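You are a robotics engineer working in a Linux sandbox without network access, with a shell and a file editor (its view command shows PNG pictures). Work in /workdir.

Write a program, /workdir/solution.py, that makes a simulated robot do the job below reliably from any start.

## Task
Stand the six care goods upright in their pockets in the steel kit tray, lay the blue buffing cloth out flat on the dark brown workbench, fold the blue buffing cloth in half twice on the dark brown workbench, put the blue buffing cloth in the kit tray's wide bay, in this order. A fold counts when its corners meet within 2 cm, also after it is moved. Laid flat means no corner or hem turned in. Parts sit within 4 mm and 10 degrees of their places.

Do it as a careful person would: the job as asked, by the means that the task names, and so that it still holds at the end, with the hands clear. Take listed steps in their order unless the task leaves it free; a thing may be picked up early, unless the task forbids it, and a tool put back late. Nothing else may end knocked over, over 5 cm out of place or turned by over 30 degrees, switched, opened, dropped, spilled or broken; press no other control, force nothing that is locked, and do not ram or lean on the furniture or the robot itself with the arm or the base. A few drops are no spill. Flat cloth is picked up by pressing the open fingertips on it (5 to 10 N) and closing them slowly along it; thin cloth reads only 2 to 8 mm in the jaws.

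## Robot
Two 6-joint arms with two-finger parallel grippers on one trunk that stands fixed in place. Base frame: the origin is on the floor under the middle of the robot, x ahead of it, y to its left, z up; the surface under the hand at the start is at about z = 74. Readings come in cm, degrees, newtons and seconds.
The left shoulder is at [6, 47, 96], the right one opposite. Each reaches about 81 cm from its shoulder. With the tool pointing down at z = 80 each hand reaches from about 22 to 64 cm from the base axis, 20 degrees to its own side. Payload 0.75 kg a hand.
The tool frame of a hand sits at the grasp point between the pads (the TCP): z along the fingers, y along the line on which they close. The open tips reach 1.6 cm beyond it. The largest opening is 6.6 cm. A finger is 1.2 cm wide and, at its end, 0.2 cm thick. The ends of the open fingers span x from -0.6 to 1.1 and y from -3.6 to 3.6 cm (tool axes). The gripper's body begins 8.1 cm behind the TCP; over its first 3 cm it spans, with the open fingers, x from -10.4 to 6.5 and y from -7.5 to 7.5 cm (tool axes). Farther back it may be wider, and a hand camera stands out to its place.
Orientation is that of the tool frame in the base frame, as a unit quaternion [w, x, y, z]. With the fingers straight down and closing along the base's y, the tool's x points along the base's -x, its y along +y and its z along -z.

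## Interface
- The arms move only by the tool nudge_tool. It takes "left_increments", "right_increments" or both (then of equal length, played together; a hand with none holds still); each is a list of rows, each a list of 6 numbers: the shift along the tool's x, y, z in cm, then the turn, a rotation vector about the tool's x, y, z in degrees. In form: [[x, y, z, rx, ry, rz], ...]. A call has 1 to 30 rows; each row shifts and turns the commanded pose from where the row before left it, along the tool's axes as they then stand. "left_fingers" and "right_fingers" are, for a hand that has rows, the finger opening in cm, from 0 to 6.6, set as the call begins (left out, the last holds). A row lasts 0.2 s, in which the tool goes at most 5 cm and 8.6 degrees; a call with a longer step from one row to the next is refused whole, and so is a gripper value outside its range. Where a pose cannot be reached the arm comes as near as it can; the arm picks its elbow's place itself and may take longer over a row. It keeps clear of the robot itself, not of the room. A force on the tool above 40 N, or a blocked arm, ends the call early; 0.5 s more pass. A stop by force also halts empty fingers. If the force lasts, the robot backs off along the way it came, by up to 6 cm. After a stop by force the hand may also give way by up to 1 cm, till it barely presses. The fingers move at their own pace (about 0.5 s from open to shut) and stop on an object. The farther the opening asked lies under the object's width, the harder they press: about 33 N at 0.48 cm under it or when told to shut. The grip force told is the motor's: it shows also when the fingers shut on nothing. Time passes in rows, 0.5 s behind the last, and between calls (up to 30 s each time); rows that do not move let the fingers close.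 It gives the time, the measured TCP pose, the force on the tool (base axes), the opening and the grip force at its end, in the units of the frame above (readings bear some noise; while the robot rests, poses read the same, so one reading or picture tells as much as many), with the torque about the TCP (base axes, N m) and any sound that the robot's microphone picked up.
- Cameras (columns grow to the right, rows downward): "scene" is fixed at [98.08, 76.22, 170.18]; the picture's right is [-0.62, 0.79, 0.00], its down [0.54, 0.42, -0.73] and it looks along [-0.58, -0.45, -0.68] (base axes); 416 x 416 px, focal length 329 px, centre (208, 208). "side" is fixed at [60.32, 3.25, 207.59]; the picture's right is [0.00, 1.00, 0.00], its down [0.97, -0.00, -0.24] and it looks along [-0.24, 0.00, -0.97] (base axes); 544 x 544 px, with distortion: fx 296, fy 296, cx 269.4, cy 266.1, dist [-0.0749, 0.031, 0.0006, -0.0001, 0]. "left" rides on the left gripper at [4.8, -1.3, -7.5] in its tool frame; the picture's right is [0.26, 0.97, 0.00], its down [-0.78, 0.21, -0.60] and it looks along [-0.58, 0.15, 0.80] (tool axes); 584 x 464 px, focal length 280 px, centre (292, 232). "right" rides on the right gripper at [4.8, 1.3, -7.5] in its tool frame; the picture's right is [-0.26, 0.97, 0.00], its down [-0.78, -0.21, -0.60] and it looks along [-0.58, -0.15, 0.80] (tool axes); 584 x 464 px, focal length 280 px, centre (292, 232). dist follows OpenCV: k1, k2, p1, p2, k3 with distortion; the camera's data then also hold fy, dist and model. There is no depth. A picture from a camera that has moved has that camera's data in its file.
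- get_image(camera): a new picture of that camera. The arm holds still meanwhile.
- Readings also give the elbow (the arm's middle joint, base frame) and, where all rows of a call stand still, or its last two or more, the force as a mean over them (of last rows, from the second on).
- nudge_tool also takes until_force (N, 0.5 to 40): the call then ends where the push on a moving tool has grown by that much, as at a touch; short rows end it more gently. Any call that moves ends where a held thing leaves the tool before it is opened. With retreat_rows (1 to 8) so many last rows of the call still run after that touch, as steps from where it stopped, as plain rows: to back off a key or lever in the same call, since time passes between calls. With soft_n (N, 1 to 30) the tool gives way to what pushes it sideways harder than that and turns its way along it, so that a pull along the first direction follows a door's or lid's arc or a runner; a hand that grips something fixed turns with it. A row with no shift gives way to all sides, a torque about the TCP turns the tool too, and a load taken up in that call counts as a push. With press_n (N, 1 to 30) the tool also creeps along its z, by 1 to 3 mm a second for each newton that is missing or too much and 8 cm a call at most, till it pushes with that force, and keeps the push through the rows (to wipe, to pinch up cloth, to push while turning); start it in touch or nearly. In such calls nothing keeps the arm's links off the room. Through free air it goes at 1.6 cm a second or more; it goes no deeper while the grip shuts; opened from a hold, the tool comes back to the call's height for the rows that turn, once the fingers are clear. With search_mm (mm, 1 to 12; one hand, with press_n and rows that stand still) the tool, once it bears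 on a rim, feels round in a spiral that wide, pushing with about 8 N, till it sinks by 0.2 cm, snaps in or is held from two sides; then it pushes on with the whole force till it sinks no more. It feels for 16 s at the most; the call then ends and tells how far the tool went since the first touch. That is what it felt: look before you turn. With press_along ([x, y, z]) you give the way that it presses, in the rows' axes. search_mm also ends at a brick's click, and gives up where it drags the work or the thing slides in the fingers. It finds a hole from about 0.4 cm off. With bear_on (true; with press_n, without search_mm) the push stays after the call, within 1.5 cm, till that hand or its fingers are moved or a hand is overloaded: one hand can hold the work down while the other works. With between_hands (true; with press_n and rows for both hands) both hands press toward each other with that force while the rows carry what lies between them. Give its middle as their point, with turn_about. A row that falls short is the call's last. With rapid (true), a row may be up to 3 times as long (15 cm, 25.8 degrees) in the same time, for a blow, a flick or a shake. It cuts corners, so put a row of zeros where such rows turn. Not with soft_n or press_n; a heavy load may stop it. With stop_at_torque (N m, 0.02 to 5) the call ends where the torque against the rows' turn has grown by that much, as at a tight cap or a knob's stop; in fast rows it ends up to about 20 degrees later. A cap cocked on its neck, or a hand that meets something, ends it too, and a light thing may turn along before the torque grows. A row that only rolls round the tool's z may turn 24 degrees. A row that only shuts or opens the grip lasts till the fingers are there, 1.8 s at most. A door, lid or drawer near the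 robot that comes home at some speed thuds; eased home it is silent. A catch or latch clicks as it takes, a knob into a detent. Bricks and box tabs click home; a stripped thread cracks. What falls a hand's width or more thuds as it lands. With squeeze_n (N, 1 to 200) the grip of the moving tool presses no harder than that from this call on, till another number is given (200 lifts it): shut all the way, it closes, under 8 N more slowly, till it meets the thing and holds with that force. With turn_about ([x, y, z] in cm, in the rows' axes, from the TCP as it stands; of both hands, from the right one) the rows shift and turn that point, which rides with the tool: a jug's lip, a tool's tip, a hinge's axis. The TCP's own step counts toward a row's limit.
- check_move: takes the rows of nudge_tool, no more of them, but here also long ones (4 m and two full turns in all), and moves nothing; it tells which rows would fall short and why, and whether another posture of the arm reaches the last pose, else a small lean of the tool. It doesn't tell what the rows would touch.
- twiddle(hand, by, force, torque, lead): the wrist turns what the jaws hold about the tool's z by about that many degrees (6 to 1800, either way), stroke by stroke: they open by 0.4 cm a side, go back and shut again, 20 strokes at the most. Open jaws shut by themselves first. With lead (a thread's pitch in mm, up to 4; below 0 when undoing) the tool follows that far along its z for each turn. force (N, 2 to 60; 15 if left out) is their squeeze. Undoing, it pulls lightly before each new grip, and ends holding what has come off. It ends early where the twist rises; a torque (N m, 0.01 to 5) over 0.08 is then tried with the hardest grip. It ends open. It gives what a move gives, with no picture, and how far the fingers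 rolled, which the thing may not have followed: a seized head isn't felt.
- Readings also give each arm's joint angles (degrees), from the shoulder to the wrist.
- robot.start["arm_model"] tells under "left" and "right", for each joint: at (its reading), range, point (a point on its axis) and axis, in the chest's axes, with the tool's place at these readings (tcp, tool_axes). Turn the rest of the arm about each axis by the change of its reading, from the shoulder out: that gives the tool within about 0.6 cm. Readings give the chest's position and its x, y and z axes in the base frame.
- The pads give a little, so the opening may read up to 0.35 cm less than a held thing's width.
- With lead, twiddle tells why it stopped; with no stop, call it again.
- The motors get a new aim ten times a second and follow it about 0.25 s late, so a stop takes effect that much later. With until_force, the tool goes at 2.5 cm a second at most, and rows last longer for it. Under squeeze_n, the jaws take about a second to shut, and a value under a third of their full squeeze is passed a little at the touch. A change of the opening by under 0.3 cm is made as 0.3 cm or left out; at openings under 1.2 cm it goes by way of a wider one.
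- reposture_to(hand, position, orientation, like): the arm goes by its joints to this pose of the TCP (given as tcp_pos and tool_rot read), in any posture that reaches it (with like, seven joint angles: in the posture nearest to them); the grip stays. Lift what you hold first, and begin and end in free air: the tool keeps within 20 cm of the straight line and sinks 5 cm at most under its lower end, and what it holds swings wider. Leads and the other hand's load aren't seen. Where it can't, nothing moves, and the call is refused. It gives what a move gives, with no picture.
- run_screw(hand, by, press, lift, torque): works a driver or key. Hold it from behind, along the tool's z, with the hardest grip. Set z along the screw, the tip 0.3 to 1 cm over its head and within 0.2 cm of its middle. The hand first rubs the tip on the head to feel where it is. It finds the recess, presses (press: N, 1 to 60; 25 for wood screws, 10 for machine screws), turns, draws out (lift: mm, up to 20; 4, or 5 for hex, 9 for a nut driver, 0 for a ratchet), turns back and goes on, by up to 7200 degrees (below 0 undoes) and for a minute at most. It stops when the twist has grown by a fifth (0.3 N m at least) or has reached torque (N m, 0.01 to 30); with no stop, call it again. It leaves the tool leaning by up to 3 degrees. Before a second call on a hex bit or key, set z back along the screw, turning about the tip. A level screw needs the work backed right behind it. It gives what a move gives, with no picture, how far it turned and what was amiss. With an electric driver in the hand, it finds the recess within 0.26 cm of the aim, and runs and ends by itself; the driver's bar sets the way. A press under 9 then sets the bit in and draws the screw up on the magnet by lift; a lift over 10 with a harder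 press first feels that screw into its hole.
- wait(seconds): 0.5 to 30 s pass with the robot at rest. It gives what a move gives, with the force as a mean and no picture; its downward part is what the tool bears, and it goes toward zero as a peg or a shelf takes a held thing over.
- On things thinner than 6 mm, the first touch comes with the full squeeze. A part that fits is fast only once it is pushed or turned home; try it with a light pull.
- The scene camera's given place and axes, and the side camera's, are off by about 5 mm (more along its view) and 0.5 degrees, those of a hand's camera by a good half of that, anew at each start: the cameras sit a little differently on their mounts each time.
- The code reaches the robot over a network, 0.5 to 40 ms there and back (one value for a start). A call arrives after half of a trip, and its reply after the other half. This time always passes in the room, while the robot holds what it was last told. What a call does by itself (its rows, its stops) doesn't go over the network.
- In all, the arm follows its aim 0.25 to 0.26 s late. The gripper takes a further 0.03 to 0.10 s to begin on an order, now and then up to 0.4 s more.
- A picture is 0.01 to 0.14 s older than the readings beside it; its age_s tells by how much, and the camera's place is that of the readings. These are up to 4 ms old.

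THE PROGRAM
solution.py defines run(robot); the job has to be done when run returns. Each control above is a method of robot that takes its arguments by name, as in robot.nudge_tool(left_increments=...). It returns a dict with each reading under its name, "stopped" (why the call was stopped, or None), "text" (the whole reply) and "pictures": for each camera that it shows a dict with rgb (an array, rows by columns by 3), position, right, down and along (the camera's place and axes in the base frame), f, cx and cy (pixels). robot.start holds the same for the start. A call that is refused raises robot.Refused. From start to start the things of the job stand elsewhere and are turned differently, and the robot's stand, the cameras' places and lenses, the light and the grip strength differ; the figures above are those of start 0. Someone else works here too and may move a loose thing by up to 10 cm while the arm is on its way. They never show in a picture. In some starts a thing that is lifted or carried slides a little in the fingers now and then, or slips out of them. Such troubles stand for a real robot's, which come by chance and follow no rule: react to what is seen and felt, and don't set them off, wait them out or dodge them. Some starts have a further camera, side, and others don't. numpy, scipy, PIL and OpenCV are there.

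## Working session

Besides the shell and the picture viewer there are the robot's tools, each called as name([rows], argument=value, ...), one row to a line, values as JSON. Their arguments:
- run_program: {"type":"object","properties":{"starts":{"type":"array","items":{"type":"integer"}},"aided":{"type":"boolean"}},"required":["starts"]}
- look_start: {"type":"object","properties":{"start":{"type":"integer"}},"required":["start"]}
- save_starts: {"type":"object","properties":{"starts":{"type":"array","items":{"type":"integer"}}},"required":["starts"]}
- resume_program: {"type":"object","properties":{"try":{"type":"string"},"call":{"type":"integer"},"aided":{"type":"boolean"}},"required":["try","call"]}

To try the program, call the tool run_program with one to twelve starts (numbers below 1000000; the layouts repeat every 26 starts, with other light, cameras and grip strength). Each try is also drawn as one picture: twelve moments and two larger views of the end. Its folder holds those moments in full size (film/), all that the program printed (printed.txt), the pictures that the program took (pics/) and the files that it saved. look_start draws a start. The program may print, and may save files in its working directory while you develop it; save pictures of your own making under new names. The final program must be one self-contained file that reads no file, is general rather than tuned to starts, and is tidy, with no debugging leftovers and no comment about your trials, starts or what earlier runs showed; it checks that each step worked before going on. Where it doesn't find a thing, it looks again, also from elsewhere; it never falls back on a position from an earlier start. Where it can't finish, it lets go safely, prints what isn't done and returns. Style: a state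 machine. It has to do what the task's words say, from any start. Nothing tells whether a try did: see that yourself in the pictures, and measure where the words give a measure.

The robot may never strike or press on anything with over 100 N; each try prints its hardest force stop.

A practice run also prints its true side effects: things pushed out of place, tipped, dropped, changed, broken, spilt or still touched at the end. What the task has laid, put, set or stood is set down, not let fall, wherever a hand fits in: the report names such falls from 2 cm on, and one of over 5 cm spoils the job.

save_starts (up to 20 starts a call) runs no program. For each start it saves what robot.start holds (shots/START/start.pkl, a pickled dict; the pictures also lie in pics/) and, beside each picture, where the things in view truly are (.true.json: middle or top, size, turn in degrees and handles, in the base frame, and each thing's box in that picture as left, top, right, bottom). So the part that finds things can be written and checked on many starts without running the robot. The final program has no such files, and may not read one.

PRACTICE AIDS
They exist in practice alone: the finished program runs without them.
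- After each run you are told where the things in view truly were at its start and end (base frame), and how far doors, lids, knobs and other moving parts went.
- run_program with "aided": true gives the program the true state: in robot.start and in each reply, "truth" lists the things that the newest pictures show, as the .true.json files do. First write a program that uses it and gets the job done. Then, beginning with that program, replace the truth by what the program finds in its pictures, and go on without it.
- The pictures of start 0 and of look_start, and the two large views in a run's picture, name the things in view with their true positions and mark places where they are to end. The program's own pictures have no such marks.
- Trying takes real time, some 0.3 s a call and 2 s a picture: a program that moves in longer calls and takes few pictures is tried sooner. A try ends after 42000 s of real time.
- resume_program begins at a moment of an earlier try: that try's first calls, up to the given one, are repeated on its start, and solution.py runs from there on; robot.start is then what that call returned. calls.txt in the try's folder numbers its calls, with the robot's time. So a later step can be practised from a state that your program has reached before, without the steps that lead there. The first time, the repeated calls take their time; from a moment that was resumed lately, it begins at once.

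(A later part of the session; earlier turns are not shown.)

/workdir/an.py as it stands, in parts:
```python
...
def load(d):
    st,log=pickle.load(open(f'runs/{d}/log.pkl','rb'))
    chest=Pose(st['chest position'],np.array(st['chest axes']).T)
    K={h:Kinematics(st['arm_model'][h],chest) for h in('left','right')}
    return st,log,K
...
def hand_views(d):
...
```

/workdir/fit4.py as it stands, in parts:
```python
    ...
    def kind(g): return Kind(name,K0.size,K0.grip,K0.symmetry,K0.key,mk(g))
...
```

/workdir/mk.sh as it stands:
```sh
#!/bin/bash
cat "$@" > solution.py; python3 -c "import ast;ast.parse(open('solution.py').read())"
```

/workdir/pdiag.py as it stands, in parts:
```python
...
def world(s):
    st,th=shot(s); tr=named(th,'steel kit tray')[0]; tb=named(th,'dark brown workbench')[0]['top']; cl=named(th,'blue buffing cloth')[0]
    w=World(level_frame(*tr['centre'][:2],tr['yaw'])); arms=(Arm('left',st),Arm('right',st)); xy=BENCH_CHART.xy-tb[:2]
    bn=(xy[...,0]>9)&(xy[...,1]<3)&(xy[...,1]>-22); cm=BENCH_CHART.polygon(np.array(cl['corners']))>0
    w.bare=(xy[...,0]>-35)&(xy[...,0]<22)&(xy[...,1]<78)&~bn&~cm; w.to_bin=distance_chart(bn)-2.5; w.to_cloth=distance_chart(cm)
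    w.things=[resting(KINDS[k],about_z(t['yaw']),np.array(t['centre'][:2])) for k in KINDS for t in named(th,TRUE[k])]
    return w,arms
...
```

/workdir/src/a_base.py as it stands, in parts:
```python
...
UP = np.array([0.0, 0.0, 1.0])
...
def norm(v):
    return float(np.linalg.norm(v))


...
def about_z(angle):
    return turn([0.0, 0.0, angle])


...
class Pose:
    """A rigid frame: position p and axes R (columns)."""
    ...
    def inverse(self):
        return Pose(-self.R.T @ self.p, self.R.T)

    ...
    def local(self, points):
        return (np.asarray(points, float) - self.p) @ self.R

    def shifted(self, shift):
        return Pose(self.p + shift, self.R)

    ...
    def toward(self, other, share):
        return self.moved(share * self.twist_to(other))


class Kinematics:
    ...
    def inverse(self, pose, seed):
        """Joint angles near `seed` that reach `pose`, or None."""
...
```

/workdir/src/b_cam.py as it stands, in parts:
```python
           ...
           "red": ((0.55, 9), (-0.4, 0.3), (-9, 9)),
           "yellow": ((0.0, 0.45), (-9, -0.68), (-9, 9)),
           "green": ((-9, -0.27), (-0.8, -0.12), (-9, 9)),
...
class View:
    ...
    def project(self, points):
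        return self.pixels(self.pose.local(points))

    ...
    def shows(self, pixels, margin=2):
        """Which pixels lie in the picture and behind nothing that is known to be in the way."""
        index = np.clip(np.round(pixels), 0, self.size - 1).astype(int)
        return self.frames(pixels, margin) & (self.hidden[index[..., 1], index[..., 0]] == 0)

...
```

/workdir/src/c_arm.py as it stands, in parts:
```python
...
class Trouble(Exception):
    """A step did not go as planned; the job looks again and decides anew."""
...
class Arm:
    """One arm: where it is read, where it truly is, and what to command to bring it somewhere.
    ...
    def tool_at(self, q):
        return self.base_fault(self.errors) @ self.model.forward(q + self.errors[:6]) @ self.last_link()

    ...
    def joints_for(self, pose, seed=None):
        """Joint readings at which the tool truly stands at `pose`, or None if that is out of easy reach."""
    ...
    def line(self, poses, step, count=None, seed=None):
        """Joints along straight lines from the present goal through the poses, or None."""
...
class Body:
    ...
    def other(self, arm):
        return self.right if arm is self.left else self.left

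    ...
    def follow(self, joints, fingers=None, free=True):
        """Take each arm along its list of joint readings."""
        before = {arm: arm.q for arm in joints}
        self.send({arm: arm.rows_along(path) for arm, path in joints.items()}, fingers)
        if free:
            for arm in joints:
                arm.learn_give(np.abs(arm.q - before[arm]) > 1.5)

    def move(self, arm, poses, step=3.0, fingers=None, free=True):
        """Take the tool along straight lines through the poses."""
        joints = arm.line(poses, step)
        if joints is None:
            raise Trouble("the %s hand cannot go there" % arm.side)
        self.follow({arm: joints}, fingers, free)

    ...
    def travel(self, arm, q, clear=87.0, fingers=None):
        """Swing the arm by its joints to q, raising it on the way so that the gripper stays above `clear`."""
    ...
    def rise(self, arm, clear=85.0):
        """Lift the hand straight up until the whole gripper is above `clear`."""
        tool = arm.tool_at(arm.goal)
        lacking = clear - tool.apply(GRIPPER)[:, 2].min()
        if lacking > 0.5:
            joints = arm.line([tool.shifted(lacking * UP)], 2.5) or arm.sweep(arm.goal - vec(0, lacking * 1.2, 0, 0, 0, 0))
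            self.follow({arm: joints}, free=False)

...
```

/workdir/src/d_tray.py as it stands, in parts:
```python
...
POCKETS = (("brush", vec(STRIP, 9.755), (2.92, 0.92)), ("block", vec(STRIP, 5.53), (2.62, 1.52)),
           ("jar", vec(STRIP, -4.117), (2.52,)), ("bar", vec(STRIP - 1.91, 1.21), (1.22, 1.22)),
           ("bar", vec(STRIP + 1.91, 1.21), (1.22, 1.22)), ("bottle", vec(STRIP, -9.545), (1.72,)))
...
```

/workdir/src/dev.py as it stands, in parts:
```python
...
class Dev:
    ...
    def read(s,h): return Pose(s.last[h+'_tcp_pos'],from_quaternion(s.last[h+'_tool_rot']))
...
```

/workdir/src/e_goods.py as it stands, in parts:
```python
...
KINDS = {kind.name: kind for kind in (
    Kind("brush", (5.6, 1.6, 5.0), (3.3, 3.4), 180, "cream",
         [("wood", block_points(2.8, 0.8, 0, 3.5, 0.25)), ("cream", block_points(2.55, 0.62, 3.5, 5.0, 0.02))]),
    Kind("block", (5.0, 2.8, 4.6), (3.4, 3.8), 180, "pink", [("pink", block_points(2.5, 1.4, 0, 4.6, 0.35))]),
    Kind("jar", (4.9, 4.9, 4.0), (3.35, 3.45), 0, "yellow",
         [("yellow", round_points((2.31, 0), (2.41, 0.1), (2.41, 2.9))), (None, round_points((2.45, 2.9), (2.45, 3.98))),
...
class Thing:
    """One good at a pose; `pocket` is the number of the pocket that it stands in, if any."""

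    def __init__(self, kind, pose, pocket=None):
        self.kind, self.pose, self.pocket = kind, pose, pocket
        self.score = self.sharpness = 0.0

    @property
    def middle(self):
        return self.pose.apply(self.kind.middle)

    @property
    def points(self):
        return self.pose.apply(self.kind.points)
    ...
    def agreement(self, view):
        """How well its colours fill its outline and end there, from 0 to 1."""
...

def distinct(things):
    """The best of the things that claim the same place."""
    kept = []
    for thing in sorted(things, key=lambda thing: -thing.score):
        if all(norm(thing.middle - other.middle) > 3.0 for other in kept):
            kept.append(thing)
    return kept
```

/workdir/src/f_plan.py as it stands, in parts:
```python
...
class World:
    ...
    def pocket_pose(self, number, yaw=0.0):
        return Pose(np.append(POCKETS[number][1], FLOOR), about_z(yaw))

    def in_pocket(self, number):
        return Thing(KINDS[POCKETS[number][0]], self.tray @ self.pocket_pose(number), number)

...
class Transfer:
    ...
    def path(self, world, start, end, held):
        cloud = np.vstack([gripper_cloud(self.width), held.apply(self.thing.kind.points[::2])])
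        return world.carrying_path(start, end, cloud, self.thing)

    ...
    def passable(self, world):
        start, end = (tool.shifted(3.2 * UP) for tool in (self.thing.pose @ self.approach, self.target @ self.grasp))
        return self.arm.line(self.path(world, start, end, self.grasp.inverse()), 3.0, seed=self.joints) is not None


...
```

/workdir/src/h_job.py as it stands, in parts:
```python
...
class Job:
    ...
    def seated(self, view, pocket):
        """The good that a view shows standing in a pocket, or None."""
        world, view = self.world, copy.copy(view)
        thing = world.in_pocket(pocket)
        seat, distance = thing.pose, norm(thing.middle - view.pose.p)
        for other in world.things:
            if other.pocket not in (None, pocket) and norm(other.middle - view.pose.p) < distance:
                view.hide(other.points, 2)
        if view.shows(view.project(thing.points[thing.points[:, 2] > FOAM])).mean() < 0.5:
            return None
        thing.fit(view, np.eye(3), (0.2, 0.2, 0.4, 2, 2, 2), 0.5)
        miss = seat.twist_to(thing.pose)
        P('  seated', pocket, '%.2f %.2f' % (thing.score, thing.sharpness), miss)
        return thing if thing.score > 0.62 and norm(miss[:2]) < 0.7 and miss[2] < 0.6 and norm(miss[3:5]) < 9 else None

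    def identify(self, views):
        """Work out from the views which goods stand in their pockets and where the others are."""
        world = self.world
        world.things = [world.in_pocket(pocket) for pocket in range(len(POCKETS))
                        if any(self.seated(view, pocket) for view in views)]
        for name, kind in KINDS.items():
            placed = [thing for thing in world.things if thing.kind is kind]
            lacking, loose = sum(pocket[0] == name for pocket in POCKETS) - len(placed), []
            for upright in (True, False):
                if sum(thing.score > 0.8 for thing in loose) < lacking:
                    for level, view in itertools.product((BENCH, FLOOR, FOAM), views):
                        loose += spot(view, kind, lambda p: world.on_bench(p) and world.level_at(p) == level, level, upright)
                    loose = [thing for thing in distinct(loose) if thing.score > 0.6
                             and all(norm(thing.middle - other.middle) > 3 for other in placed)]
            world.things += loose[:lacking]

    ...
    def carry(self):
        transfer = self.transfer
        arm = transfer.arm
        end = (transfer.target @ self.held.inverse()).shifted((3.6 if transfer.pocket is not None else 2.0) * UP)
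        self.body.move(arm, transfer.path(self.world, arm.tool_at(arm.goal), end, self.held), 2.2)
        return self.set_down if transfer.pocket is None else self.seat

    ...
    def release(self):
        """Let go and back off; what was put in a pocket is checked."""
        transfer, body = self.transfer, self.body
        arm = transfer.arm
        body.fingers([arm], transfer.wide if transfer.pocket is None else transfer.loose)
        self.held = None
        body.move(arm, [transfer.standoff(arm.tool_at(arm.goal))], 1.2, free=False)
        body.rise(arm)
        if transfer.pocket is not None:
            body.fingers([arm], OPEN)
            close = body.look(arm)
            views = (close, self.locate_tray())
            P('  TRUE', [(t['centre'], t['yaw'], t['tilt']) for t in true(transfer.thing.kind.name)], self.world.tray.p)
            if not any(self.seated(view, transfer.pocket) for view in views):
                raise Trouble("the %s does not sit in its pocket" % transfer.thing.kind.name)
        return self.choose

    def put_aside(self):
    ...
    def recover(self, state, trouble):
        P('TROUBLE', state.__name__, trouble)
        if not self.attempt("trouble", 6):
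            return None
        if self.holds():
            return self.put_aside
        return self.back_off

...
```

View /workdir/v/a.jpg

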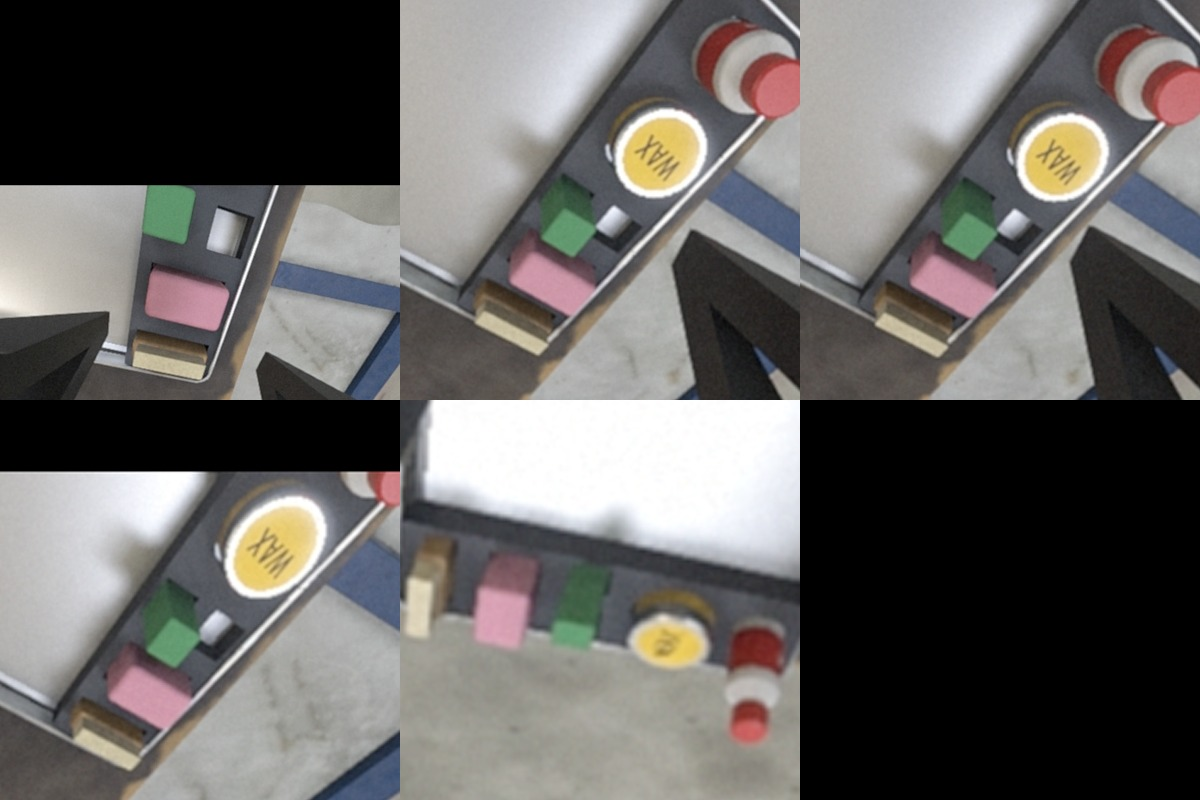

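```bash
cd /workdir && cat > t.py <<'E'
from an import *
for d in ['013_start5','013_start3','013_start11','013_start17','012_start7','012_start0']:
    L,vs=hand_views(d)
    out=[]
    for v in vs[::3]:
        j=[t for t in v.e['truth'] if t['name']=='wax jar']
        if not j or v.n<30: continue
        c=np.array(j[0]['centre'])+2*UP; p=v.project(c)
        if not v.shows(p,30): continue
        r=v.focal[0]*3/v.pose.local(c)[2]; m=np.zeros(v.shade.shape,np.uint8); cv2.circle(m,tuple(int(x) for x in p),int(r),1,-1)
        t=(v.tint-v.bench_tint)[m>0]; t=t[(t[:,1]<-0.35)&(t[:,2]>0.6)]
        if len(t)>30: out.append('%d:(%.2f %.2f %.1f)'%(v.n,*np.median(t,0)))
    print(d,' '.join(out[:14]))
L,vs=hand_views('013_start24')
st=dict(L['start']); st['pictures']={}
for c in ('left','right'):
    f=f'runs/013_start24/pics/000_{c}'; j=json.load(open(f+'.json')); j['rgb']=cv2.imread(f+'.png')[:,:,::-1]; st['pictures'][c]=j
arm=Arm('left',st); e=[e for e in L['log'] if e['n']==176][0]; arm.errors=e['errors']; arm.mount=Pose(*e['mount']); arm.goal=[s for s in L['stops'] if s['n']==175][0]['goal']
print(arm.goal, arm.tool_at(arm.goal).p)
for r in range(0,12,2): print(r,arm.joints_for(arm.tool_at(arm.goal).shifted(r*UP)))
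for yaw in (0,15,30,45,-15):
  a=arm.tool_at(arm.goal); b=Pose([54,31,81],about_z(yaw)@a.R); print(yaw,[None if (q:=arm.joints_for(a.toward(b,s))) is None else q.round().astype(int).tolist()[2:5] for s in np.linspace(0,1,8)])
E
python3 t.py
```

```text
013_start5 49:(0.12 -1.23 0.8) 59:(0.14 -1.19 0.6) 72:(0.11 -0.69 0.9) 90:(0.13 -1.06 0.7) 103:(0.11 -0.69 0.9) 203:(0.13 -1.17 0.8) 274:(0.11 -0.75 1.2) 292:(0.13 -1.11 1.0) 306:(0.13 -1.11 1.0) 324:(0.11 -0.74 1.2)
013_start3 57:(0.11 -1.07 0.9) 63:(0.04 -0.87 1.0) 72:(0.10 -1.09 0.9) 80:(0.12 -1.24 0.6) 109:(0.10 -0.92 1.0) 254:(0.12 -1.23 0.7)
013_start11 79:(0.03 -0.96 1.1) 124:(0.00 -0.76 1.1) 153:(0.13 -1.36 0.8) 165:(0.14 -1.22 0.8) 178:(0.13 -1.37 0.8) 202:(0.13 -1.15 0.7) 246:(0.15 -1.30 0.7) 259:(0.12 -1.18 0.9) 282:(-0.02 -0.46 1.2) 299:(0.14 -1.45 0.6)
013_start17 32:(0.14 -1.12 0.8) 55:(0.15 -1.22 0.7) 63:(0.15 -1.11 0.7) 77:(0.15 -1.21 0.9) 92:(0.15 -1.05 0.9) 100:(0.15 -1.08 0.9) 108:(0.15 -1.08 0.9) 122:(0.15 -1.18 0.8) 151:(0.15 -1.10 0.6) 196:(0.15 -1.20 0.8) 280:(0.15 -1.13 0.9)
012_start7 48:(0.16 -1.30 0.8) 59:(0.14 -1.20 0.7) 72:(0.13 -1.09 0.9) 101:(0.13 -1.09 0.9) 130:(0.13 -1.09 0.9) 159:(0.13 -1.08 1.0) 175:(0.13 -1.07 0.9) 188:(0.13 -1.08 1.0) 204:(0.14 -1.27 0.6) 216:(0.13 -1.07 0.9)
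012_start0 69:(0.13 -0.97 0.9) 98:(0.14 -0.96 0.9) 105:(0.04 -0.79 1.1) 127:(0.13 -0.96 1.0) 237:(0.17 -1.04 0.6) 247:(0.15 -0.94 0.7) 277:(0.14 -1.26 0.8) 299:(0.14 -1.13 0.8)
[ 37.34  64.11  44.21 -18.2   22.08  24.84] [65.92  4.1  82.08]
0 [ 37.34  64.11  44.21 -18.2   22.08  24.84]
2 [ 37.34  62.05  44.38 -16.85  23.89  23.38]
4 [ 37.34  60.22  44.09 -15.57  25.93  21.98]
6 [ 37.35  58.62  43.34 -14.38  28.2   20.65]
8 [ 37.35  57.27  42.1  -13.29  30.71  19.4 ]
10 [ 37.36  56.22  40.3  -12.28  33.5   18.22]
0 [[44, -18, 22], [63, -25, 12], None, None, None, None, None, None]
15 [[44, -18, 22], [63, -33, 14], [76, -61, 9], [87, -104, 8], None, None, None, None]
30 [[44, -18, 22], [62, -39, 15], [75, -67, 13], [86, -91, 14], [95, -106, 17], None, None, None]
45 [[44, -18, 22], [62, -43, 17], [74, -68, 18], [84, -83, 21], [92, -91, 25], [100, -95, 29], [106, -96, 33], [111, -97, 36]]
-15 [[44, -18, 22], [63, -15, 11], None, None, None, None, None, None]
```

```bash
cd /workdir && cp -r src bak/src_013 && python3 - <<'E'
import re
def sub(f,a,b):
    s=open(f).read(); assert s.count(a)==1,(f,a,s.count(a)); open(f,'w').write(s.replace(a,b))
sub('src/b_cam.py','(-9, -0.68), (-9, 9))','(-9, -0.6), (-9, 9))')
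sub('src/f_plan.py','''        return self.arm.line(self.path(world, start, end, self.grasp.inverse()), 3.0, seed=self.joints) is not None
''','''        joints = self.arm.line(self.path(world, start, end, self.grasp.inverse()), 3.0, seed=self.joints)
        return joints is not None and all(q[4] > 11 and abs(q[3]) < 100 for q in joints)
''')
sub('src/h_job.py','''        self.body.move(arm, transfer.path(self.world, arm.tool_at(arm.goal), end, self.held), 2.2)
        return''','''        joints = arm.line(transfer.path(self.world, arm.tool_at(arm.goal), end, self.held), 2.2)
        if joints is None:
            high = arm.joints_for(end.shifted(6 * UP), np.zeros(6))
            if high is None:
                raise Trouble("the %s hand cannot carry the %s there" % (arm.side, transfer.thing.kind.name))
            self.body.rise(arm, 90)
            self.body.travel(arm, high, 90)
            self.body.move(arm, [end], 2.0)
        else:
            self.body.follow({arm: joints})
        return''')
sub('src/h_job.py','''        return thing if thing.score > 0.62 and norm(miss[:2]) < 0.7 and miss[2] < 0.6 and norm(miss[3:5]) < 9 else None
''','''        least = 0.3 if any(other.pocket == pocket and other.score for other in world.things) else 0.62
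        return thing if thing.score > least and norm(miss[:2]) < 0.7 and miss[2] < 0.6 and norm(miss[3:5]) < 9 else None
''')
sub('src/h_job.py','''        world.things = [world.in_pocket(pocket) for pocket in range(len(POCKETS))
                        if any(self.seated(view, pocket) for view in views)]
''','''        world.things = [world.in_pocket(pocket, 1.0) for pocket in range(len(POCKETS))
                        if any(self.seated(view, pocket) for view in views)]
''')
sub('src/h_job.py','''                    loose = [thing for thing in distinct(loose) if thing.score > 0.6
                             and all(norm(thing.middle - other.middle) > 3 for other in placed)]
''','''                    loose = distinct([thing for thing in loose if thing.score > 0.6
                                      and all(norm(thing.middle - other.middle) > 3 for other in placed)], views)
''')
sub('src/h_job.py','''                raise Trouble("the %s does not sit in its pocket" % transfer.thing.kind.name)
''','''                raise Trouble("the %s does not sit in its pocket" % transfer.thing.kind.name)
            transfer.thing.checked = True
''')
sub('src/h_job.py','other.pocket == pocket and other.score for','other.pocket == pocket and other.checked for')
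sub('src/h_job.py','world.in_pocket(pocket, 1.0) for','world.in_pocket(pocket, True) for')
sub('src/h_job.py','"trouble", 6','"trouble", 14')
sub('src/f_plan.py','''    def in_pocket(self, number):
        return Thing(KINDS[POCKETS[number][0]], self.tray @ self.pocket_pose(number), number)''','''    def in_pocket(self, number, checked=False):
        return Thing(KINDS[POCKETS[number][0]], self.tray @ self.pocket_pose(number), number, checked)''')
sub('src/e_goods.py','''`pocket` is the number of the pocket that it stands in, if any."""

    def __init__(self, kind, pose, pocket=None):
        self.kind, self.pose, self.pocket = kind, pose, pocket
''','''`pocket` is the number of the pocket that it stands in, `checked` once it was seen there."""

    def __init__(self, kind, pose, pocket=None, checked=False):
        self.kind, self.pose, self.pocket, self.checked = kind, pose, pocket, checked
''')
sub('src/e_goods.py','''def distinct(things):
    """The best of the things that claim the same place."""
    kept = []
    for thing in sorted(things, key=lambda thing: -thing.score):
''','''def distinct(things, views=()):
    """Of the things that claim the same place, the one that fits best, also in the other views that show it."""

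    def merit(thing):
        scores = [thing.agreement(view) for view in views if view.shows(view.project(thing.points)).mean() > 0.8]
        return thing.score + (0.7 * np.mean(scores) if scores else 0.5)

    kept = []
    for thing in sorted(things, key=merit, reverse=True):
''')
E
cat > exp/g1.py <<'E'
KEEP={'finish'}
E
./mk.sh src/[a-h]_*.py src/dev2.py exp/g1.py
```

```text
(no output)
```

run_program(starts=[24,5,1,2,4,6,8,9,10,12,13,14], aided=true)

```text
start 24: the program ran to its end; ended at 446 s after 328 calls; force stops 0; side effects: none; picture: runs/014_start24/film.png
truly, at the start (base frame, cm): steel kit tray middle [32.7, 21.2, 75.4], turned 94.0 degrees; polish bottle middle [65.9, 4.4, 78.4], turned 145.0 degrees; wax jar middle [55.1, 22.5, 76.0], turned 0.0 degrees; buffing bar middle [65.5, 19.4, 77.1], turned -86.0 degrees; buffing bar middle [50.4, 12.0, 77.1], turned 24.0 degrees; scouring block middle [61.9, -16.1, 76.3], turned 90.0 degrees; hand brush middle [52.9, -13.1, 76.5], turned -100.0 degrees; blue buffing cloth middle [40.1, -21.0, 76.4], its own corners [[41.5, -27.6, 74.2], [52.3, -26.6, 74.1], [43.6, -25.3, 79.9], [31.8, -11.6, 74.1]], 20% lying open; dark brown workbench top [50.0, -40.5, 74.0], turned -90.0 degrees; kit tray's wide bay top [32.4, 24.6, 74.4], turned 94.0 degrees; washer middle [60.8, -44.7, 76.0], turned -90.0 degrees; washer middle [63.0, -46.3, 76.8], turned -90.0 degrees; wide washer middle [65.7, -43.0, 76.0], turned 131.0 degrees; wide washer middle [62.2, -49.5, 76.6], turned -88.0 degrees
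truly, at the end (base frame, cm): steel kit tray middle [32.8, 20.7, 75.4], turned 95.0 degrees; polish bottle middle [43.0, 12.1, 78.8], turned 123.0 degrees; wax jar middle [37.7, 11.6, 76.4], turned 11.0 degrees; buffing bar middle [32.4, 13.0, 77.5], turned -84.0 degrees; buffing bar middle [32.8, 9.0, 77.5], turned 5.0 degrees; scouring block middle [28.2, 10.7, 76.7], turned 95.0 degrees; hand brush middle [24.0, 10.3, 76.9], turned -85.0 degrees; blue buffing cloth middle [40.1, -21.0, 76.4], its own corners [[41.5, -27.6, 74.2], [52.3, -26.6, 74.1], [43.6, -25.3, 79.9], [31.8, -11.6, 74.1]], 20% lying open; dark brown workbench top [50.0, -40.5, 74.0], turned -90.0 degrees; kit tray's wide bay top [32.5, 24.2, 74.4], turned 95.0 degrees; polishing cloth middle [49.3, -78.2, 74.1], its own corners [[40.4, -71.0, 74.2], [42.1, -86.7, 74.1], [57.8, -85.2, 74.1], [56.1, -69.6, 74.1]], 100% lying open

start 5: the program ran to its end; ended at 410 s after 310 calls; force stops 0; side effects: none; picture: runs/014_start5/film.png
truly, at the start (base frame, cm): steel kit tray middle [43.8, 53.0, 75.4], turned -93.0 degrees; polish bottle middle [76.5, 36.4, 78.4], turned -153.0 degrees; wax jar middle [58.7, 26.1, 76.0], turned -94.0 degrees; buffing bar middle [69.9, 54.2, 77.1], turned -132.0 degrees; buffing bar middle [62.5, 51.3, 77.1], turned -34.0 degrees; scouring block middle [77.9, 61.0, 76.3], turned 30.0 degrees; hand brush middle [67.5, 22.7, 76.5], turned 42.0 degrees; blue buffing cloth middle [46.8, 13.0, 76.6], its own corners [[50.1, 6.7, 74.2], [58.0, 8.9, 74.1], [51.5, 8.3, 76.3], [35.4, 19.1, 74.1]], 19% lying open; dark brown workbench top [65.0, -10.5, 74.0], turned -90.0 degrees; kit tray's wide bay top [43.6, 49.5, 74.4], turned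 -93.0 degrees
truly, at the end (base frame, cm): steel kit tray middle [44.3, 53.3, 75.4], turned -94.0 degrees; polish bottle middle [35.6, 63.5, 78.8], turned -120.0 degrees; wax jar middle [40.9, 63.2, 76.4], turned -134.0 degrees; buffing bar middle [46.5, 64.7, 77.5], turned -94.0 degrees; buffing bar middle [46.0, 60.9, 77.5], turned -4.0 degrees; scouring block middle [50.5, 62.5, 76.7], turned 86.0 degrees; hand brush middle [54.8, 62.1, 76.9], turned 86.0 degrees; blue buffing cloth middle [46.8, 13.0, 76.6], its own corners [[50.1, 6.7, 74.2], [58.0, 8.9, 74.1], [51.5, 8.3, 76.3], [35.4, 19.1, 74.1]], 19% lying open; dark brown workbench top [65.0, -10.5, 74.0], turned -90.0 degrees; kit tray's wide bay top [44.1, 49.8, 74.4], turned -94.0 degrees

start 1: the program ran to its end; ended at 355 s after 278 calls; force stops 0; side effects: none; picture: runs/014_start1/film.png
truly, at the start (base frame, cm): steel kit tray middle [37.1, 32.0, 75.4], turned -91.0 degrees; polish bottle middle [59.5, 35.2, 78.4], turned -171.0 degrees; wax jar middle [62.9, 8.6, 76.0], turned -174.0 degrees; buffing bar middle [72.6, 32.4, 77.1], turned -46.0 degrees; buffing bar middle [60.2, 19.6, 77.1], turned 83.0 degrees; scouring block middle [75.7, 38.5, 76.3], turned 22.0 degrees; hand brush middle [60.2, 27.6, 76.5], turned -128.0 degrees; blue buffing cloth middle [47.2, -7.3, 76.7], its own corners [[48.4, -13.6, 74.2], [57.3, -13.3, 74.1], [50.3, -12.5, 79.3], [38.9, 1.7, 74.1]], 17% lying open; dark brown workbench top [60.0, -30.5, 74.0], turned -90.0 degrees; kit tray's wide bay top [37.0, 28.5, 74.4], turned -91.0 degrees
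truly, at the end (base frame, cm): steel kit tray middle [37.2, 31.9, 75.4], turned -92.0 degrees; polish bottle middle [28.0, 41.8, 78.8], turned -169.0 degrees; wax jar middle [33.4, 41.6, 76.4], turned -125.0 degrees; buffing bar middle [38.8, 43.3, 77.5], turned -92.0 degrees; buffing bar middle [38.7, 39.5, 77.5], turned 89.0 degrees; scouring block middle [42.9, 41.4, 76.7], turned 88.0 degrees; hand brush middle [47.3, 41.2, 76.9], turned -92.0 degrees; blue buffing cloth middle [47.2, -7.3, 76.7], its own corners [[48.4, -13.6, 74.2], [57.3, -13.3, 74.1], [50.3, -12.5, 79.3], [38.9, 1.7, 74.1]], 17% lying open; dark brown workbench top [60.0, -30.5, 74.0], turned -90.0 degrees; kit tray's wide bay top [37.1, 28.4, 74.4], turned -92.0 degrees

start 2: the program ran to its end; ended at 542 s after 412 calls; force stops 0; side effects: none; picture: runs/014_start2/film.png
truly, at the start (base frame, cm): steel kit tray middle [40.0, 24.1, 75.4], turned -180.0 degrees; polish bottle middle [71.1, 12.6, 78.4], turned -151.0 degrees; wax jar middle [75.2, 35.9, 76.0], turned -40.0 degrees; buffing bar middle [67.0, 24.6, 77.1], turned 143.0 degrees; buffing bar middle [61.1, 27.5, 77.1], turned -17.0 degrees; scouring block middle [60.8, 7.5, 76.3], turned -93.0 degrees; hand brush middle [58.5, -5.5, 76.5], turned -159.0 degrees; blue buffing cloth middle [42.4, -8.3, 76.0], its own corners [[46.5, -11.4, 74.1], [56.0, -8.5, 74.1], [51.6, -9.6, 78.4], [27.9, -11.2, 74.2]], 23% lying open; dark brown workbench top [60.0, -30.5, 74.0], turned -90.0 degrees; kit tray's wide bay top [36.5, 24.1, 74.4], turned -180.0 degrees
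truly, at the end (base frame, cm): steel kit tray middle [37.7, 24.1, 75.4], turned 179.0 degrees; polish bottle middle [47.4, 33.4, 78.8], turned 128.0 degrees; wax jar middle [47.5, 28.0, 76.4], turned 16.0 degrees; buffing bar middle [49.1, 22.8, 77.5], turned 179.0 degrees; buffing bar middle [45.5, 22.6, 77.5], turned -1.0 degrees; scouring block middle [47.2, 18.3, 76.7], turned -2.0 degrees; hand brush middle [47.2, 14.1, 76.9], turned -1.0 degrees; blue buffing cloth middle [42.4, -8.3, 76.0], its own corners [[46.5, -11.4, 74.1], [56.0, -8.5, 74.1], [51.6, -9.6, 78.4], [27.9, -11.2, 74.2]], 23% lying open; dark brown workbench top [60.0, -30.5, 74.0], turned -90.0 degrees; kit tray's wide bay top [34.2, 24.2, 74.4], turned 179.0 degrees

start 4: the program ran to its end; ended at 372 s after 285 calls; force stops 0; side effects: none; picture: runs/014_start4/film.png
truly, at the start (base frame, cm): steel kit tray middle [36.5, 26.9, 75.4], turned 171.0 degrees; polish bottle middle [72.1, 38.9, 78.4], turned 49.0 degrees; wax jar middle [57.9, -3.3, 76.0], turned -121.0 degrees; buffing bar middle [63.3, 8.3, 77.1], turned 146.0 degrees; buffing bar middle [64.4, 23.3, 77.1], turned -13.0 degrees; scouring block middle [63.7, 30.5, 76.3], turned -6.0 degrees; hand brush middle [45.3, -1.0, 76.5], turned -90.0 degrees; blue buffing cloth middle [38.3, -13.0, 76.7], its own corners [[39.1, -19.2, 74.2], [46.4, -22.2, 75.9], [42.6, -19.2, 79.4], [29.1, -5.1, 74.1]], 18% lying open; dark brown workbench top [55.0, -35.5, 74.0], turned -90.0 degrees; kit tray's wide bay top [33.1, 27.4, 74.4], turned 171.0 degrees
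truly, at the end (base frame, cm): steel kit tray middle [36.4, 27.2, 75.4], turned 171.0 degrees; polish bottle middle [47.3, 35.1, 78.8], turned 62.0 degrees; wax jar middle [46.6, 29.7, 76.4], turned -125.0 degrees; buffing bar middle [47.4, 24.0, 77.5], turned 170.0 degrees; buffing bar middle [43.7, 24.7, 77.5], turned -99.0 degrees; scouring block middle [45.0, 20.2, 76.7], turned -9.0 degrees; hand brush middle [44.3, 16.1, 76.9], turned -9.0 degrees; blue buffing cloth middle [38.3, -13.0, 76.7], its own corners [[39.1, -19.2, 74.2], [46.4, -22.2, 75.9], [42.6, -19.2, 79.4], [29.1, -5.1, 74.1]], 18% lying open; dark brown workbench top [55.0, -35.5, 74.0], turned -90.0 degrees; kit tray's wide bay top [32.9, 27.8, 74.4], turned 171.0 degrees; polishing cloth middle [54.3, -73.2, 74.1], its own corners [[45.4, -66.0, 74.2], [47.1, -81.7, 74.1], [62.8, -80.2, 74.1], [61.1, -64.6, 74.1]], 100% lying open

start 6: the program ran to its end; ended at 378 s after 276 calls; force stops 0; side effects: none; picture: runs/014_start6/film.png
truly, at the start (base frame, cm): steel kit tray middle [32.5, 26.0, 75.4], turned -88.0 degrees; polish bottle middle [59.3, 33.5, 78.4], turned 20.0 degrees; wax jar middle [62.5, 14.6, 76.0], turned -26.0 degrees; buffing bar middle [53.2, 23.7, 77.1], turned 8.0 degrees; buffing bar middle [68.0, -13.7, 77.1], turned -146.0 degrees; scouring block middle [61.7, 4.6, 76.3], turned -14.0 degrees; hand brush middle [47.1, 4.9, 76.5], turned -51.0 degrees; blue buffing cloth middle [33.1, -14.3, 76.7], its own corners [[33.2, -21.0, 74.2], [43.2, -19.6, 74.1], [33.2, -22.4, 77.0], [26.3, -8.8, 74.1]], 16% lying open; dark brown workbench top [55.0, -35.5, 74.0], turned -90.0 degrees; kit tray's wide bay top [32.7, 22.5, 74.4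], turned -88.0 degrees
truly, at the end (base frame, cm): steel kit tray middle [32.9, 26.3, 75.4], turned -88.0 degrees; polish bottle middle [23.0, 35.6, 78.8], turned 24.0 degrees; wax jar middle [28.4, 35.7, 76.4], turned -72.0 degrees; buffing bar middle [33.8, 33.9, 77.5], turned 2.0 degrees; buffing bar middle [33.8, 37.9, 77.5], turned -178.0 degrees; scouring block middle [38.2, 36.2, 76.7], turned -88.0 degrees; hand brush middle [42.4, 36.1, 76.9], turned -88.0 degrees; blue buffing cloth middle [33.1, -14.3, 76.7], its own corners [[33.2, -21.0, 74.2], [43.2, -19.6, 74.1], [33.2, -22.4, 77.0], [26.3, -8.8, 74.1]], 16% lying open; dark brown workbench top [55.0, -35.5, 74.0], turned -90.0 degrees; kit tray's wide bay top [33.0, 22.8, 74.4], turned -88.0 degrees; polishing cloth middle [54.3, -73.2, 74.1], its own corners [[45.4, -66.0, 74.2], [47.1, -81.7, 74.1], [62.8, -80.2, 74.1], [61.1, -64.6, 74.1]], 100% lying open

start 8: the program ran to its end; ended at 385 s after 299 calls; force stops 0; side effects: none; picture: runs/014_start8/film.png
truly, at the start (base frame, cm): steel kit tray middle [37.6, 47.5, 75.4], turned -89.0 degrees; polish bottle middle [54.3, 23.2, 78.4], turned 166.0 degrees; wax jar middle [55.6, 37.6, 76.0], turned 89.0 degrees; buffing bar middle [53.6, 65.0, 77.1], turned 12.0 degrees; buffing bar middle [55.9, 50.7, 77.1], turned -41.0 degrees; scouring block middle [70.3, 45.2, 76.3], turned 179.0 degrees; hand brush middle [70.1, 21.1, 76.5], turned -117.0 degrees; blue buffing cloth middle [37.8, 14.9, 76.3], its own corners [[40.1, 8.5, 74.2], [49.2, 8.1, 74.1], [39.8, 8.2, 77.2], [29.9, 25.4, 74.1]], 20% lying open; dark brown workbench top [60.0, -10.5, 74.0], turned -90.0 degrees; kit tray's wide bay top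 [37.7, 44.0, 74.4], turned -89.0 degrees
truly, at the end (base frame, cm): steel kit tray middle [37.6, 47.8, 75.4], turned -89.0 degrees; polish bottle middle [27.8, 57.1, 78.8], turned -174.0 degrees; wax jar middle [33.2, 57.2, 76.4], turned 76.0 degrees; buffing bar middle [38.5, 55.4, 77.5], turned 1.0 degrees; buffing bar middle [38.6, 59.4, 77.5], turned 1.0 degrees; scouring block middle [42.8, 57.5, 76.7], turned -88.0 degrees; hand brush middle [47.2, 57.6, 76.9], turned -88.0 degrees; blue buffing cloth middle [37.8, 14.9, 76.3], its own corners [[40.1, 8.5, 74.2], [49.2, 8.1, 74.1], [39.8, 8.2, 77.2], [29.9, 25.4, 74.1]], 20% lying open; dark brown workbench top [60.0, -10.5, 74.0], turned -90.0 degrees; kit tray's wide bay top [37.6, 44.3, 74.4], turned -89.0 degrees

start 9: the program ran to its end; ended at 336 s after 257 calls; force stops 0; side effects: none; picture: runs/014_start9/film.png
truly, at the start (base frame, cm): steel kit tray middle [37.7, 30.6, 75.4], turned -90.0 degrees; polish bottle middle [58.1, 51.8, 78.4], turned -51.0 degrees; wax jar middle [66.2, 19.2, 76.0], turned 170.0 degrees; buffing bar middle [59.6, 37.8, 77.1], turned -96.0 degrees; buffing bar middle [75.8, 47.4, 77.1], turned 123.0 degrees; scouring block middle [58.9, 43.6, 76.3], turned 135.0 degrees; hand brush middle [54.4, 17.9, 76.5], turned -58.0 degrees; blue buffing cloth middle [44.3, -0.5, 76.3], its own corners [[46.8, -5.8, 74.1], [55.5, -4.8, 74.1], [48.4, -5.9, 78.7], [31.8, 4.2, 74.1]], 21% lying open; dark brown workbench top [60.0, -20.5, 74.0], turned -90.0 degrees; kit tray's wide bay top [37.7, 27.1, 74.4], turned -90.0 degrees; sleeve nut middle [88.9, 34.0, 93.5], turned -90.0 degrees; washer middle [89.9, 34.0, 93.0], turned -90.0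 degrees
truly, at the end (base frame, cm): steel kit tray middle [37.3, 31.0, 75.4], turned -90.0 degrees; polish bottle middle [27.6, 40.4, 78.8], turned -74.0 degrees; wax jar middle [33.1, 40.6, 76.4], turned 168.0 degrees; buffing bar middle [38.4, 38.6, 77.5], turned -90.0 degrees; buffing bar middle [38.5, 42.4, 77.5], turned -180.0 degrees; scouring block middle [42.8, 40.5, 76.7], turned 90.0 degrees; hand brush middle [46.9, 40.7, 76.9], turned -90.0 degrees; blue buffing cloth middle [44.3, -0.5, 76.3], its own corners [[46.8, -5.8, 74.1], [55.5, -4.8, 74.1], [48.4, -5.9, 78.7], [31.8, 4.2, 74.1]], 21% lying open; dark brown workbench top [60.0, -20.5, 74.0], turned -90.0 degrees; kit tray's wide bay top [37.3, 27.5, 74.4], turned -90.0 degrees

start 10: the program ran to its end; ended at 384 s after 284 calls; force stops 0; side effects: none; picture: runs/014_start10/film.png
truly, at the start (base frame, cm): steel kit tray middle [33.7, 24.3, 75.4], turned -86.0 degrees; polish bottle middle [62.6, 36.0, 78.4], turned 123.0 degrees; wax jar middle [55.0, 25.8, 76.0], turned -177.0 degrees; buffing bar middle [66.9, 20.2, 77.1], turned -32.0 degrees; buffing bar middle [51.4, 8.5, 77.1], turned 94.0 degrees; scouring block middle [58.1, 12.3, 76.3], turned -23.0 degrees; hand brush middle [56.8, -13.2, 76.5], turned 113.0 degrees; blue buffing cloth middle [36.9, -16.9, 76.0], its own corners [[39.4, -21.9, 74.1], [48.5, -25.0, 74.1], [41.8, -23.3, 75.7], [26.9, -8.7, 74.4]], 21% lying open; dark brown workbench top [55.0, -35.5, 74.0], turned -90.0 degrees; kit tray's wide bay top [33.9, 20.8, 74.4], turned -86.0 degrees
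truly, at the end (base frame, cm): steel kit tray middle [33.8, 24.4, 75.4], turned -87.0 degrees; polish bottle middle [23.7, 33.5, 78.8], turned 125.0 degrees; wax jar middle [29.2, 33.8, 76.4], turned 144.0 degrees; buffing bar middle [34.3, 36.1, 77.5], turned -87.0 degrees; buffing bar middle [34.6, 32.2, 77.5], turned 93.0 degrees; scouring block middle [38.7, 34.3, 76.7], turned -87.0 degrees; hand brush middle [42.9, 34.6, 76.9], turned 92.0 degrees; blue buffing cloth middle [36.9, -16.9, 76.0], its own corners [[39.4, -21.9, 74.1], [48.5, -25.0, 74.1], [41.8, -23.3, 75.7], [26.9, -8.7, 74.4]], 21% lying open; dark brown workbench top [55.0, -35.5, 74.0], turned -90.0 degrees; kit tray's wide bay top [34.0, 20.9, 74.4], turned -87.0 degrees

start 12: the program ran to its end; ended at 384 s after 301 calls; force stops 0; side effects: none; picture: runs/014_start12/film.png
truly, at the start (base frame, cm): steel kit tray middle [42.7, 53.8, 75.4], turned 178.0 degrees; polish bottle middle [65.7, 52.1, 78.4], turned 144.0 degrees; wax jar middle [55.4, 26.3, 76.0], turned -40.0 degrees; buffing bar middle [60.6, 62.2, 77.1], turned 110.0 degrees; buffing bar middle [72.5, 29.5, 77.1], turned 23.0 degrees; scouring block middle [58.8, 15.4, 76.3], turned -26.0 degrees; hand brush middle [75.3, 36.9, 76.5], turned -147.0 degrees; blue buffing cloth middle [40.2, 12.0, 76.5], its own corners [[42.5, 6.4, 74.1], [52.0, 7.4, 74.1], [44.3, 7.2, 77.4], [29.4, 20.2, 74.1]], 19% lying open; dark brown workbench top [60.0, -10.5, 74.0], turned -90.0 degrees; kit tray's wide bay top [39.2, 53.9, 74.4], turned 178.0 degrees
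truly, at the end (base frame, cm): steel kit tray middle [42.4, 54.0, 75.4], turned 178.0 degrees; polish bottle middle [52.3, 63.2, 78.8], turned 155.0 degrees; wax jar middle [52.0, 57.8, 76.4], turned -37.0 degrees; buffing bar middle [53.7, 52.3, 77.5], turned 178.0 degrees; buffing bar middle [50.0, 52.6, 77.5], turned -2.0 degrees; scouring block middle [51.7, 48.2, 76.7], turned 0.0 degrees; hand brush middle [51.5, 43.9, 76.9], turned 179.0 degrees; blue buffing cloth middle [40.2, 12.0, 76.5], its own corners [[42.5, 6.4, 74.1], [52.0, 7.4, 74.1], [44.3, 7.2, 77.4], [29.4, 20.2, 74.1]], 19% lying open; dark brown workbench top [60.0, -10.5, 74.0], turned -90.0 degrees; kit tray's wide bay top [38.9, 54.2, 74.4], turned 178.0 degrees

start 13: the program ran to its end; ended at 595 s after 437 calls; force stops 0; side effects: none; picture: runs/014_start13/film.png
truly, at the start (base frame, cm): steel kit tray middle [32.7, 28.5, 75.4], turned -92.0 degrees; polish bottle middle [55.2, 26.2, 78.4], turned 133.0 degrees; wax jar middle [46.8, -0.6, 76.0], turned 168.0 degrees; buffing bar middle [55.8, 8.3, 77.1], turned -24.0 degrees; buffing bar middle [45.4, 11.0, 77.1], turned -61.0 degrees; scouring block middle [67.9, 17.0, 76.3], turned 58.0 degrees; hand brush middle [51.4, -8.8, 76.5], turned 107.0 degrees; blue buffing cloth middle [37.3, -17.2, 76.6], its own corners [[38.9, -22.8, 74.2], [47.4, -23.7, 74.1], [41.4, -23.3, 78.5], [26.1, -11.8, 74.1]], 19% lying open; dark brown workbench top [55.0, -35.5, 74.0], turned -90.0 degrees; kit tray's wide bay top [32.6, 25.0, 74.4], turned -92.0 degrees
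truly, at the end (base frame, cm): steel kit tray middle [34.1, 29.2, 75.4], turned -94.0 degrees; polish bottle middle [25.2, 39.4, 78.8], turned 118.0 degrees; wax jar middle [30.6, 39.0, 76.4], turned 129.0 degrees; buffing bar middle [36.2, 40.6, 77.5], turned -94.0 degrees; buffing bar middle [36.0, 36.8, 77.5], turned -94.0 degrees; scouring block middle [40.3, 38.4, 76.7], turned 87.0 degrees; hand brush middle [44.4, 38.2, 76.9], turned 85.0 degrees; blue buffing cloth middle [37.3, -17.2, 76.6], its own corners [[38.9, -22.8, 74.2], [47.4, -23.7, 74.1], [41.4, -23.3, 78.5], [26.1, -11.8, 74.1]], 19% lying open; dark brown workbench top [55.0, -35.5, 74.0], turned -90.0 degrees; kit tray's wide bay top [33.9, 25.7, 74.4], turned -94.0 degrees; polishing cloth middle [54.3, -73.2, 74.1], its own corners [[45.4, -66.0, 74.2], [47.1, -81.7, 74.1], [62.8, -80.2, 74.1], [61.1, -64.6, 74.1]], 100% lying open

start 14: the program ran to its end; ended at 429 s after 302 calls; force stops 0; side effects: none; picture: runs/014_start14/film.png
truly, at the start (base frame, cm): steel kit tray middle [35.7, 24.8, 75.4], turned 74.0 degrees; polish bottle middle [58.4, 37.4, 78.4], turned -120.0 degrees; wax jar middle [60.3, -10.3, 76.0], turned 78.0 degrees; buffing bar middle [57.3, 19.9, 77.1], turned 53.0 degrees; buffing bar middle [56.9, 8.4, 77.1], turned -100.0 degrees; scouring block middle [64.3, 27.8, 76.3], turned -43.0 degrees; hand brush middle [63.9, 16.5, 76.5], turned -39.0 degrees; blue buffing cloth middle [39.0, -15.8, 76.4], its own corners [[42.4, -21.7, 74.2], [51.2, -17.1, 74.1], [42.1, -21.2, 78.5], [27.3, -14.0, 74.1]], 20% lying open; dark brown workbench top [55.0, -35.5, 74.0], turned -90.0 degrees; kit tray's wide bay top [36.7, 28.2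, 74.4], turned 74.0 degrees
truly, at the end (base frame, cm): steel kit tray middle [35.6, 24.4, 75.4], turned 74.0 degrees; polish bottle middle [42.1, 12.6, 78.8], turned -138.0 degrees; wax jar middle [36.7, 14.0, 76.4], turned 101.0 degrees; buffing bar middle [32.3, 17.5, 77.5], turned 74.0 degrees; buffing bar middle [31.2, 13.8, 77.5], turned -16.0 degrees; scouring block middle [27.7, 16.7, 76.7], turned -107.0 degrees; hand brush middle [23.6, 18.1, 76.9], turned -107.0 degrees; blue buffing cloth middle [39.0, -15.8, 76.4], its own corners [[42.4, -21.7, 74.2], [51.2, -17.1, 74.1], [42.1, -21.2, 78.5], [27.3, -14.0, 74.1]], 20% lying open; dark brown workbench top [55.0, -35.5, 74.0], turned -90.0 degrees; kit tray's wide bay top [36.6, 27.8, 74.4], turned 74.0 degrees; polishing cloth middle [54.3, -73.2, 74.1], its own corners [[45.4, -66.0, 74.2], [47.1, -81.7, 74.1], [62.8, -80.2, 74.1], [61.1, -64.6, 74.1]], 100% lying open
```

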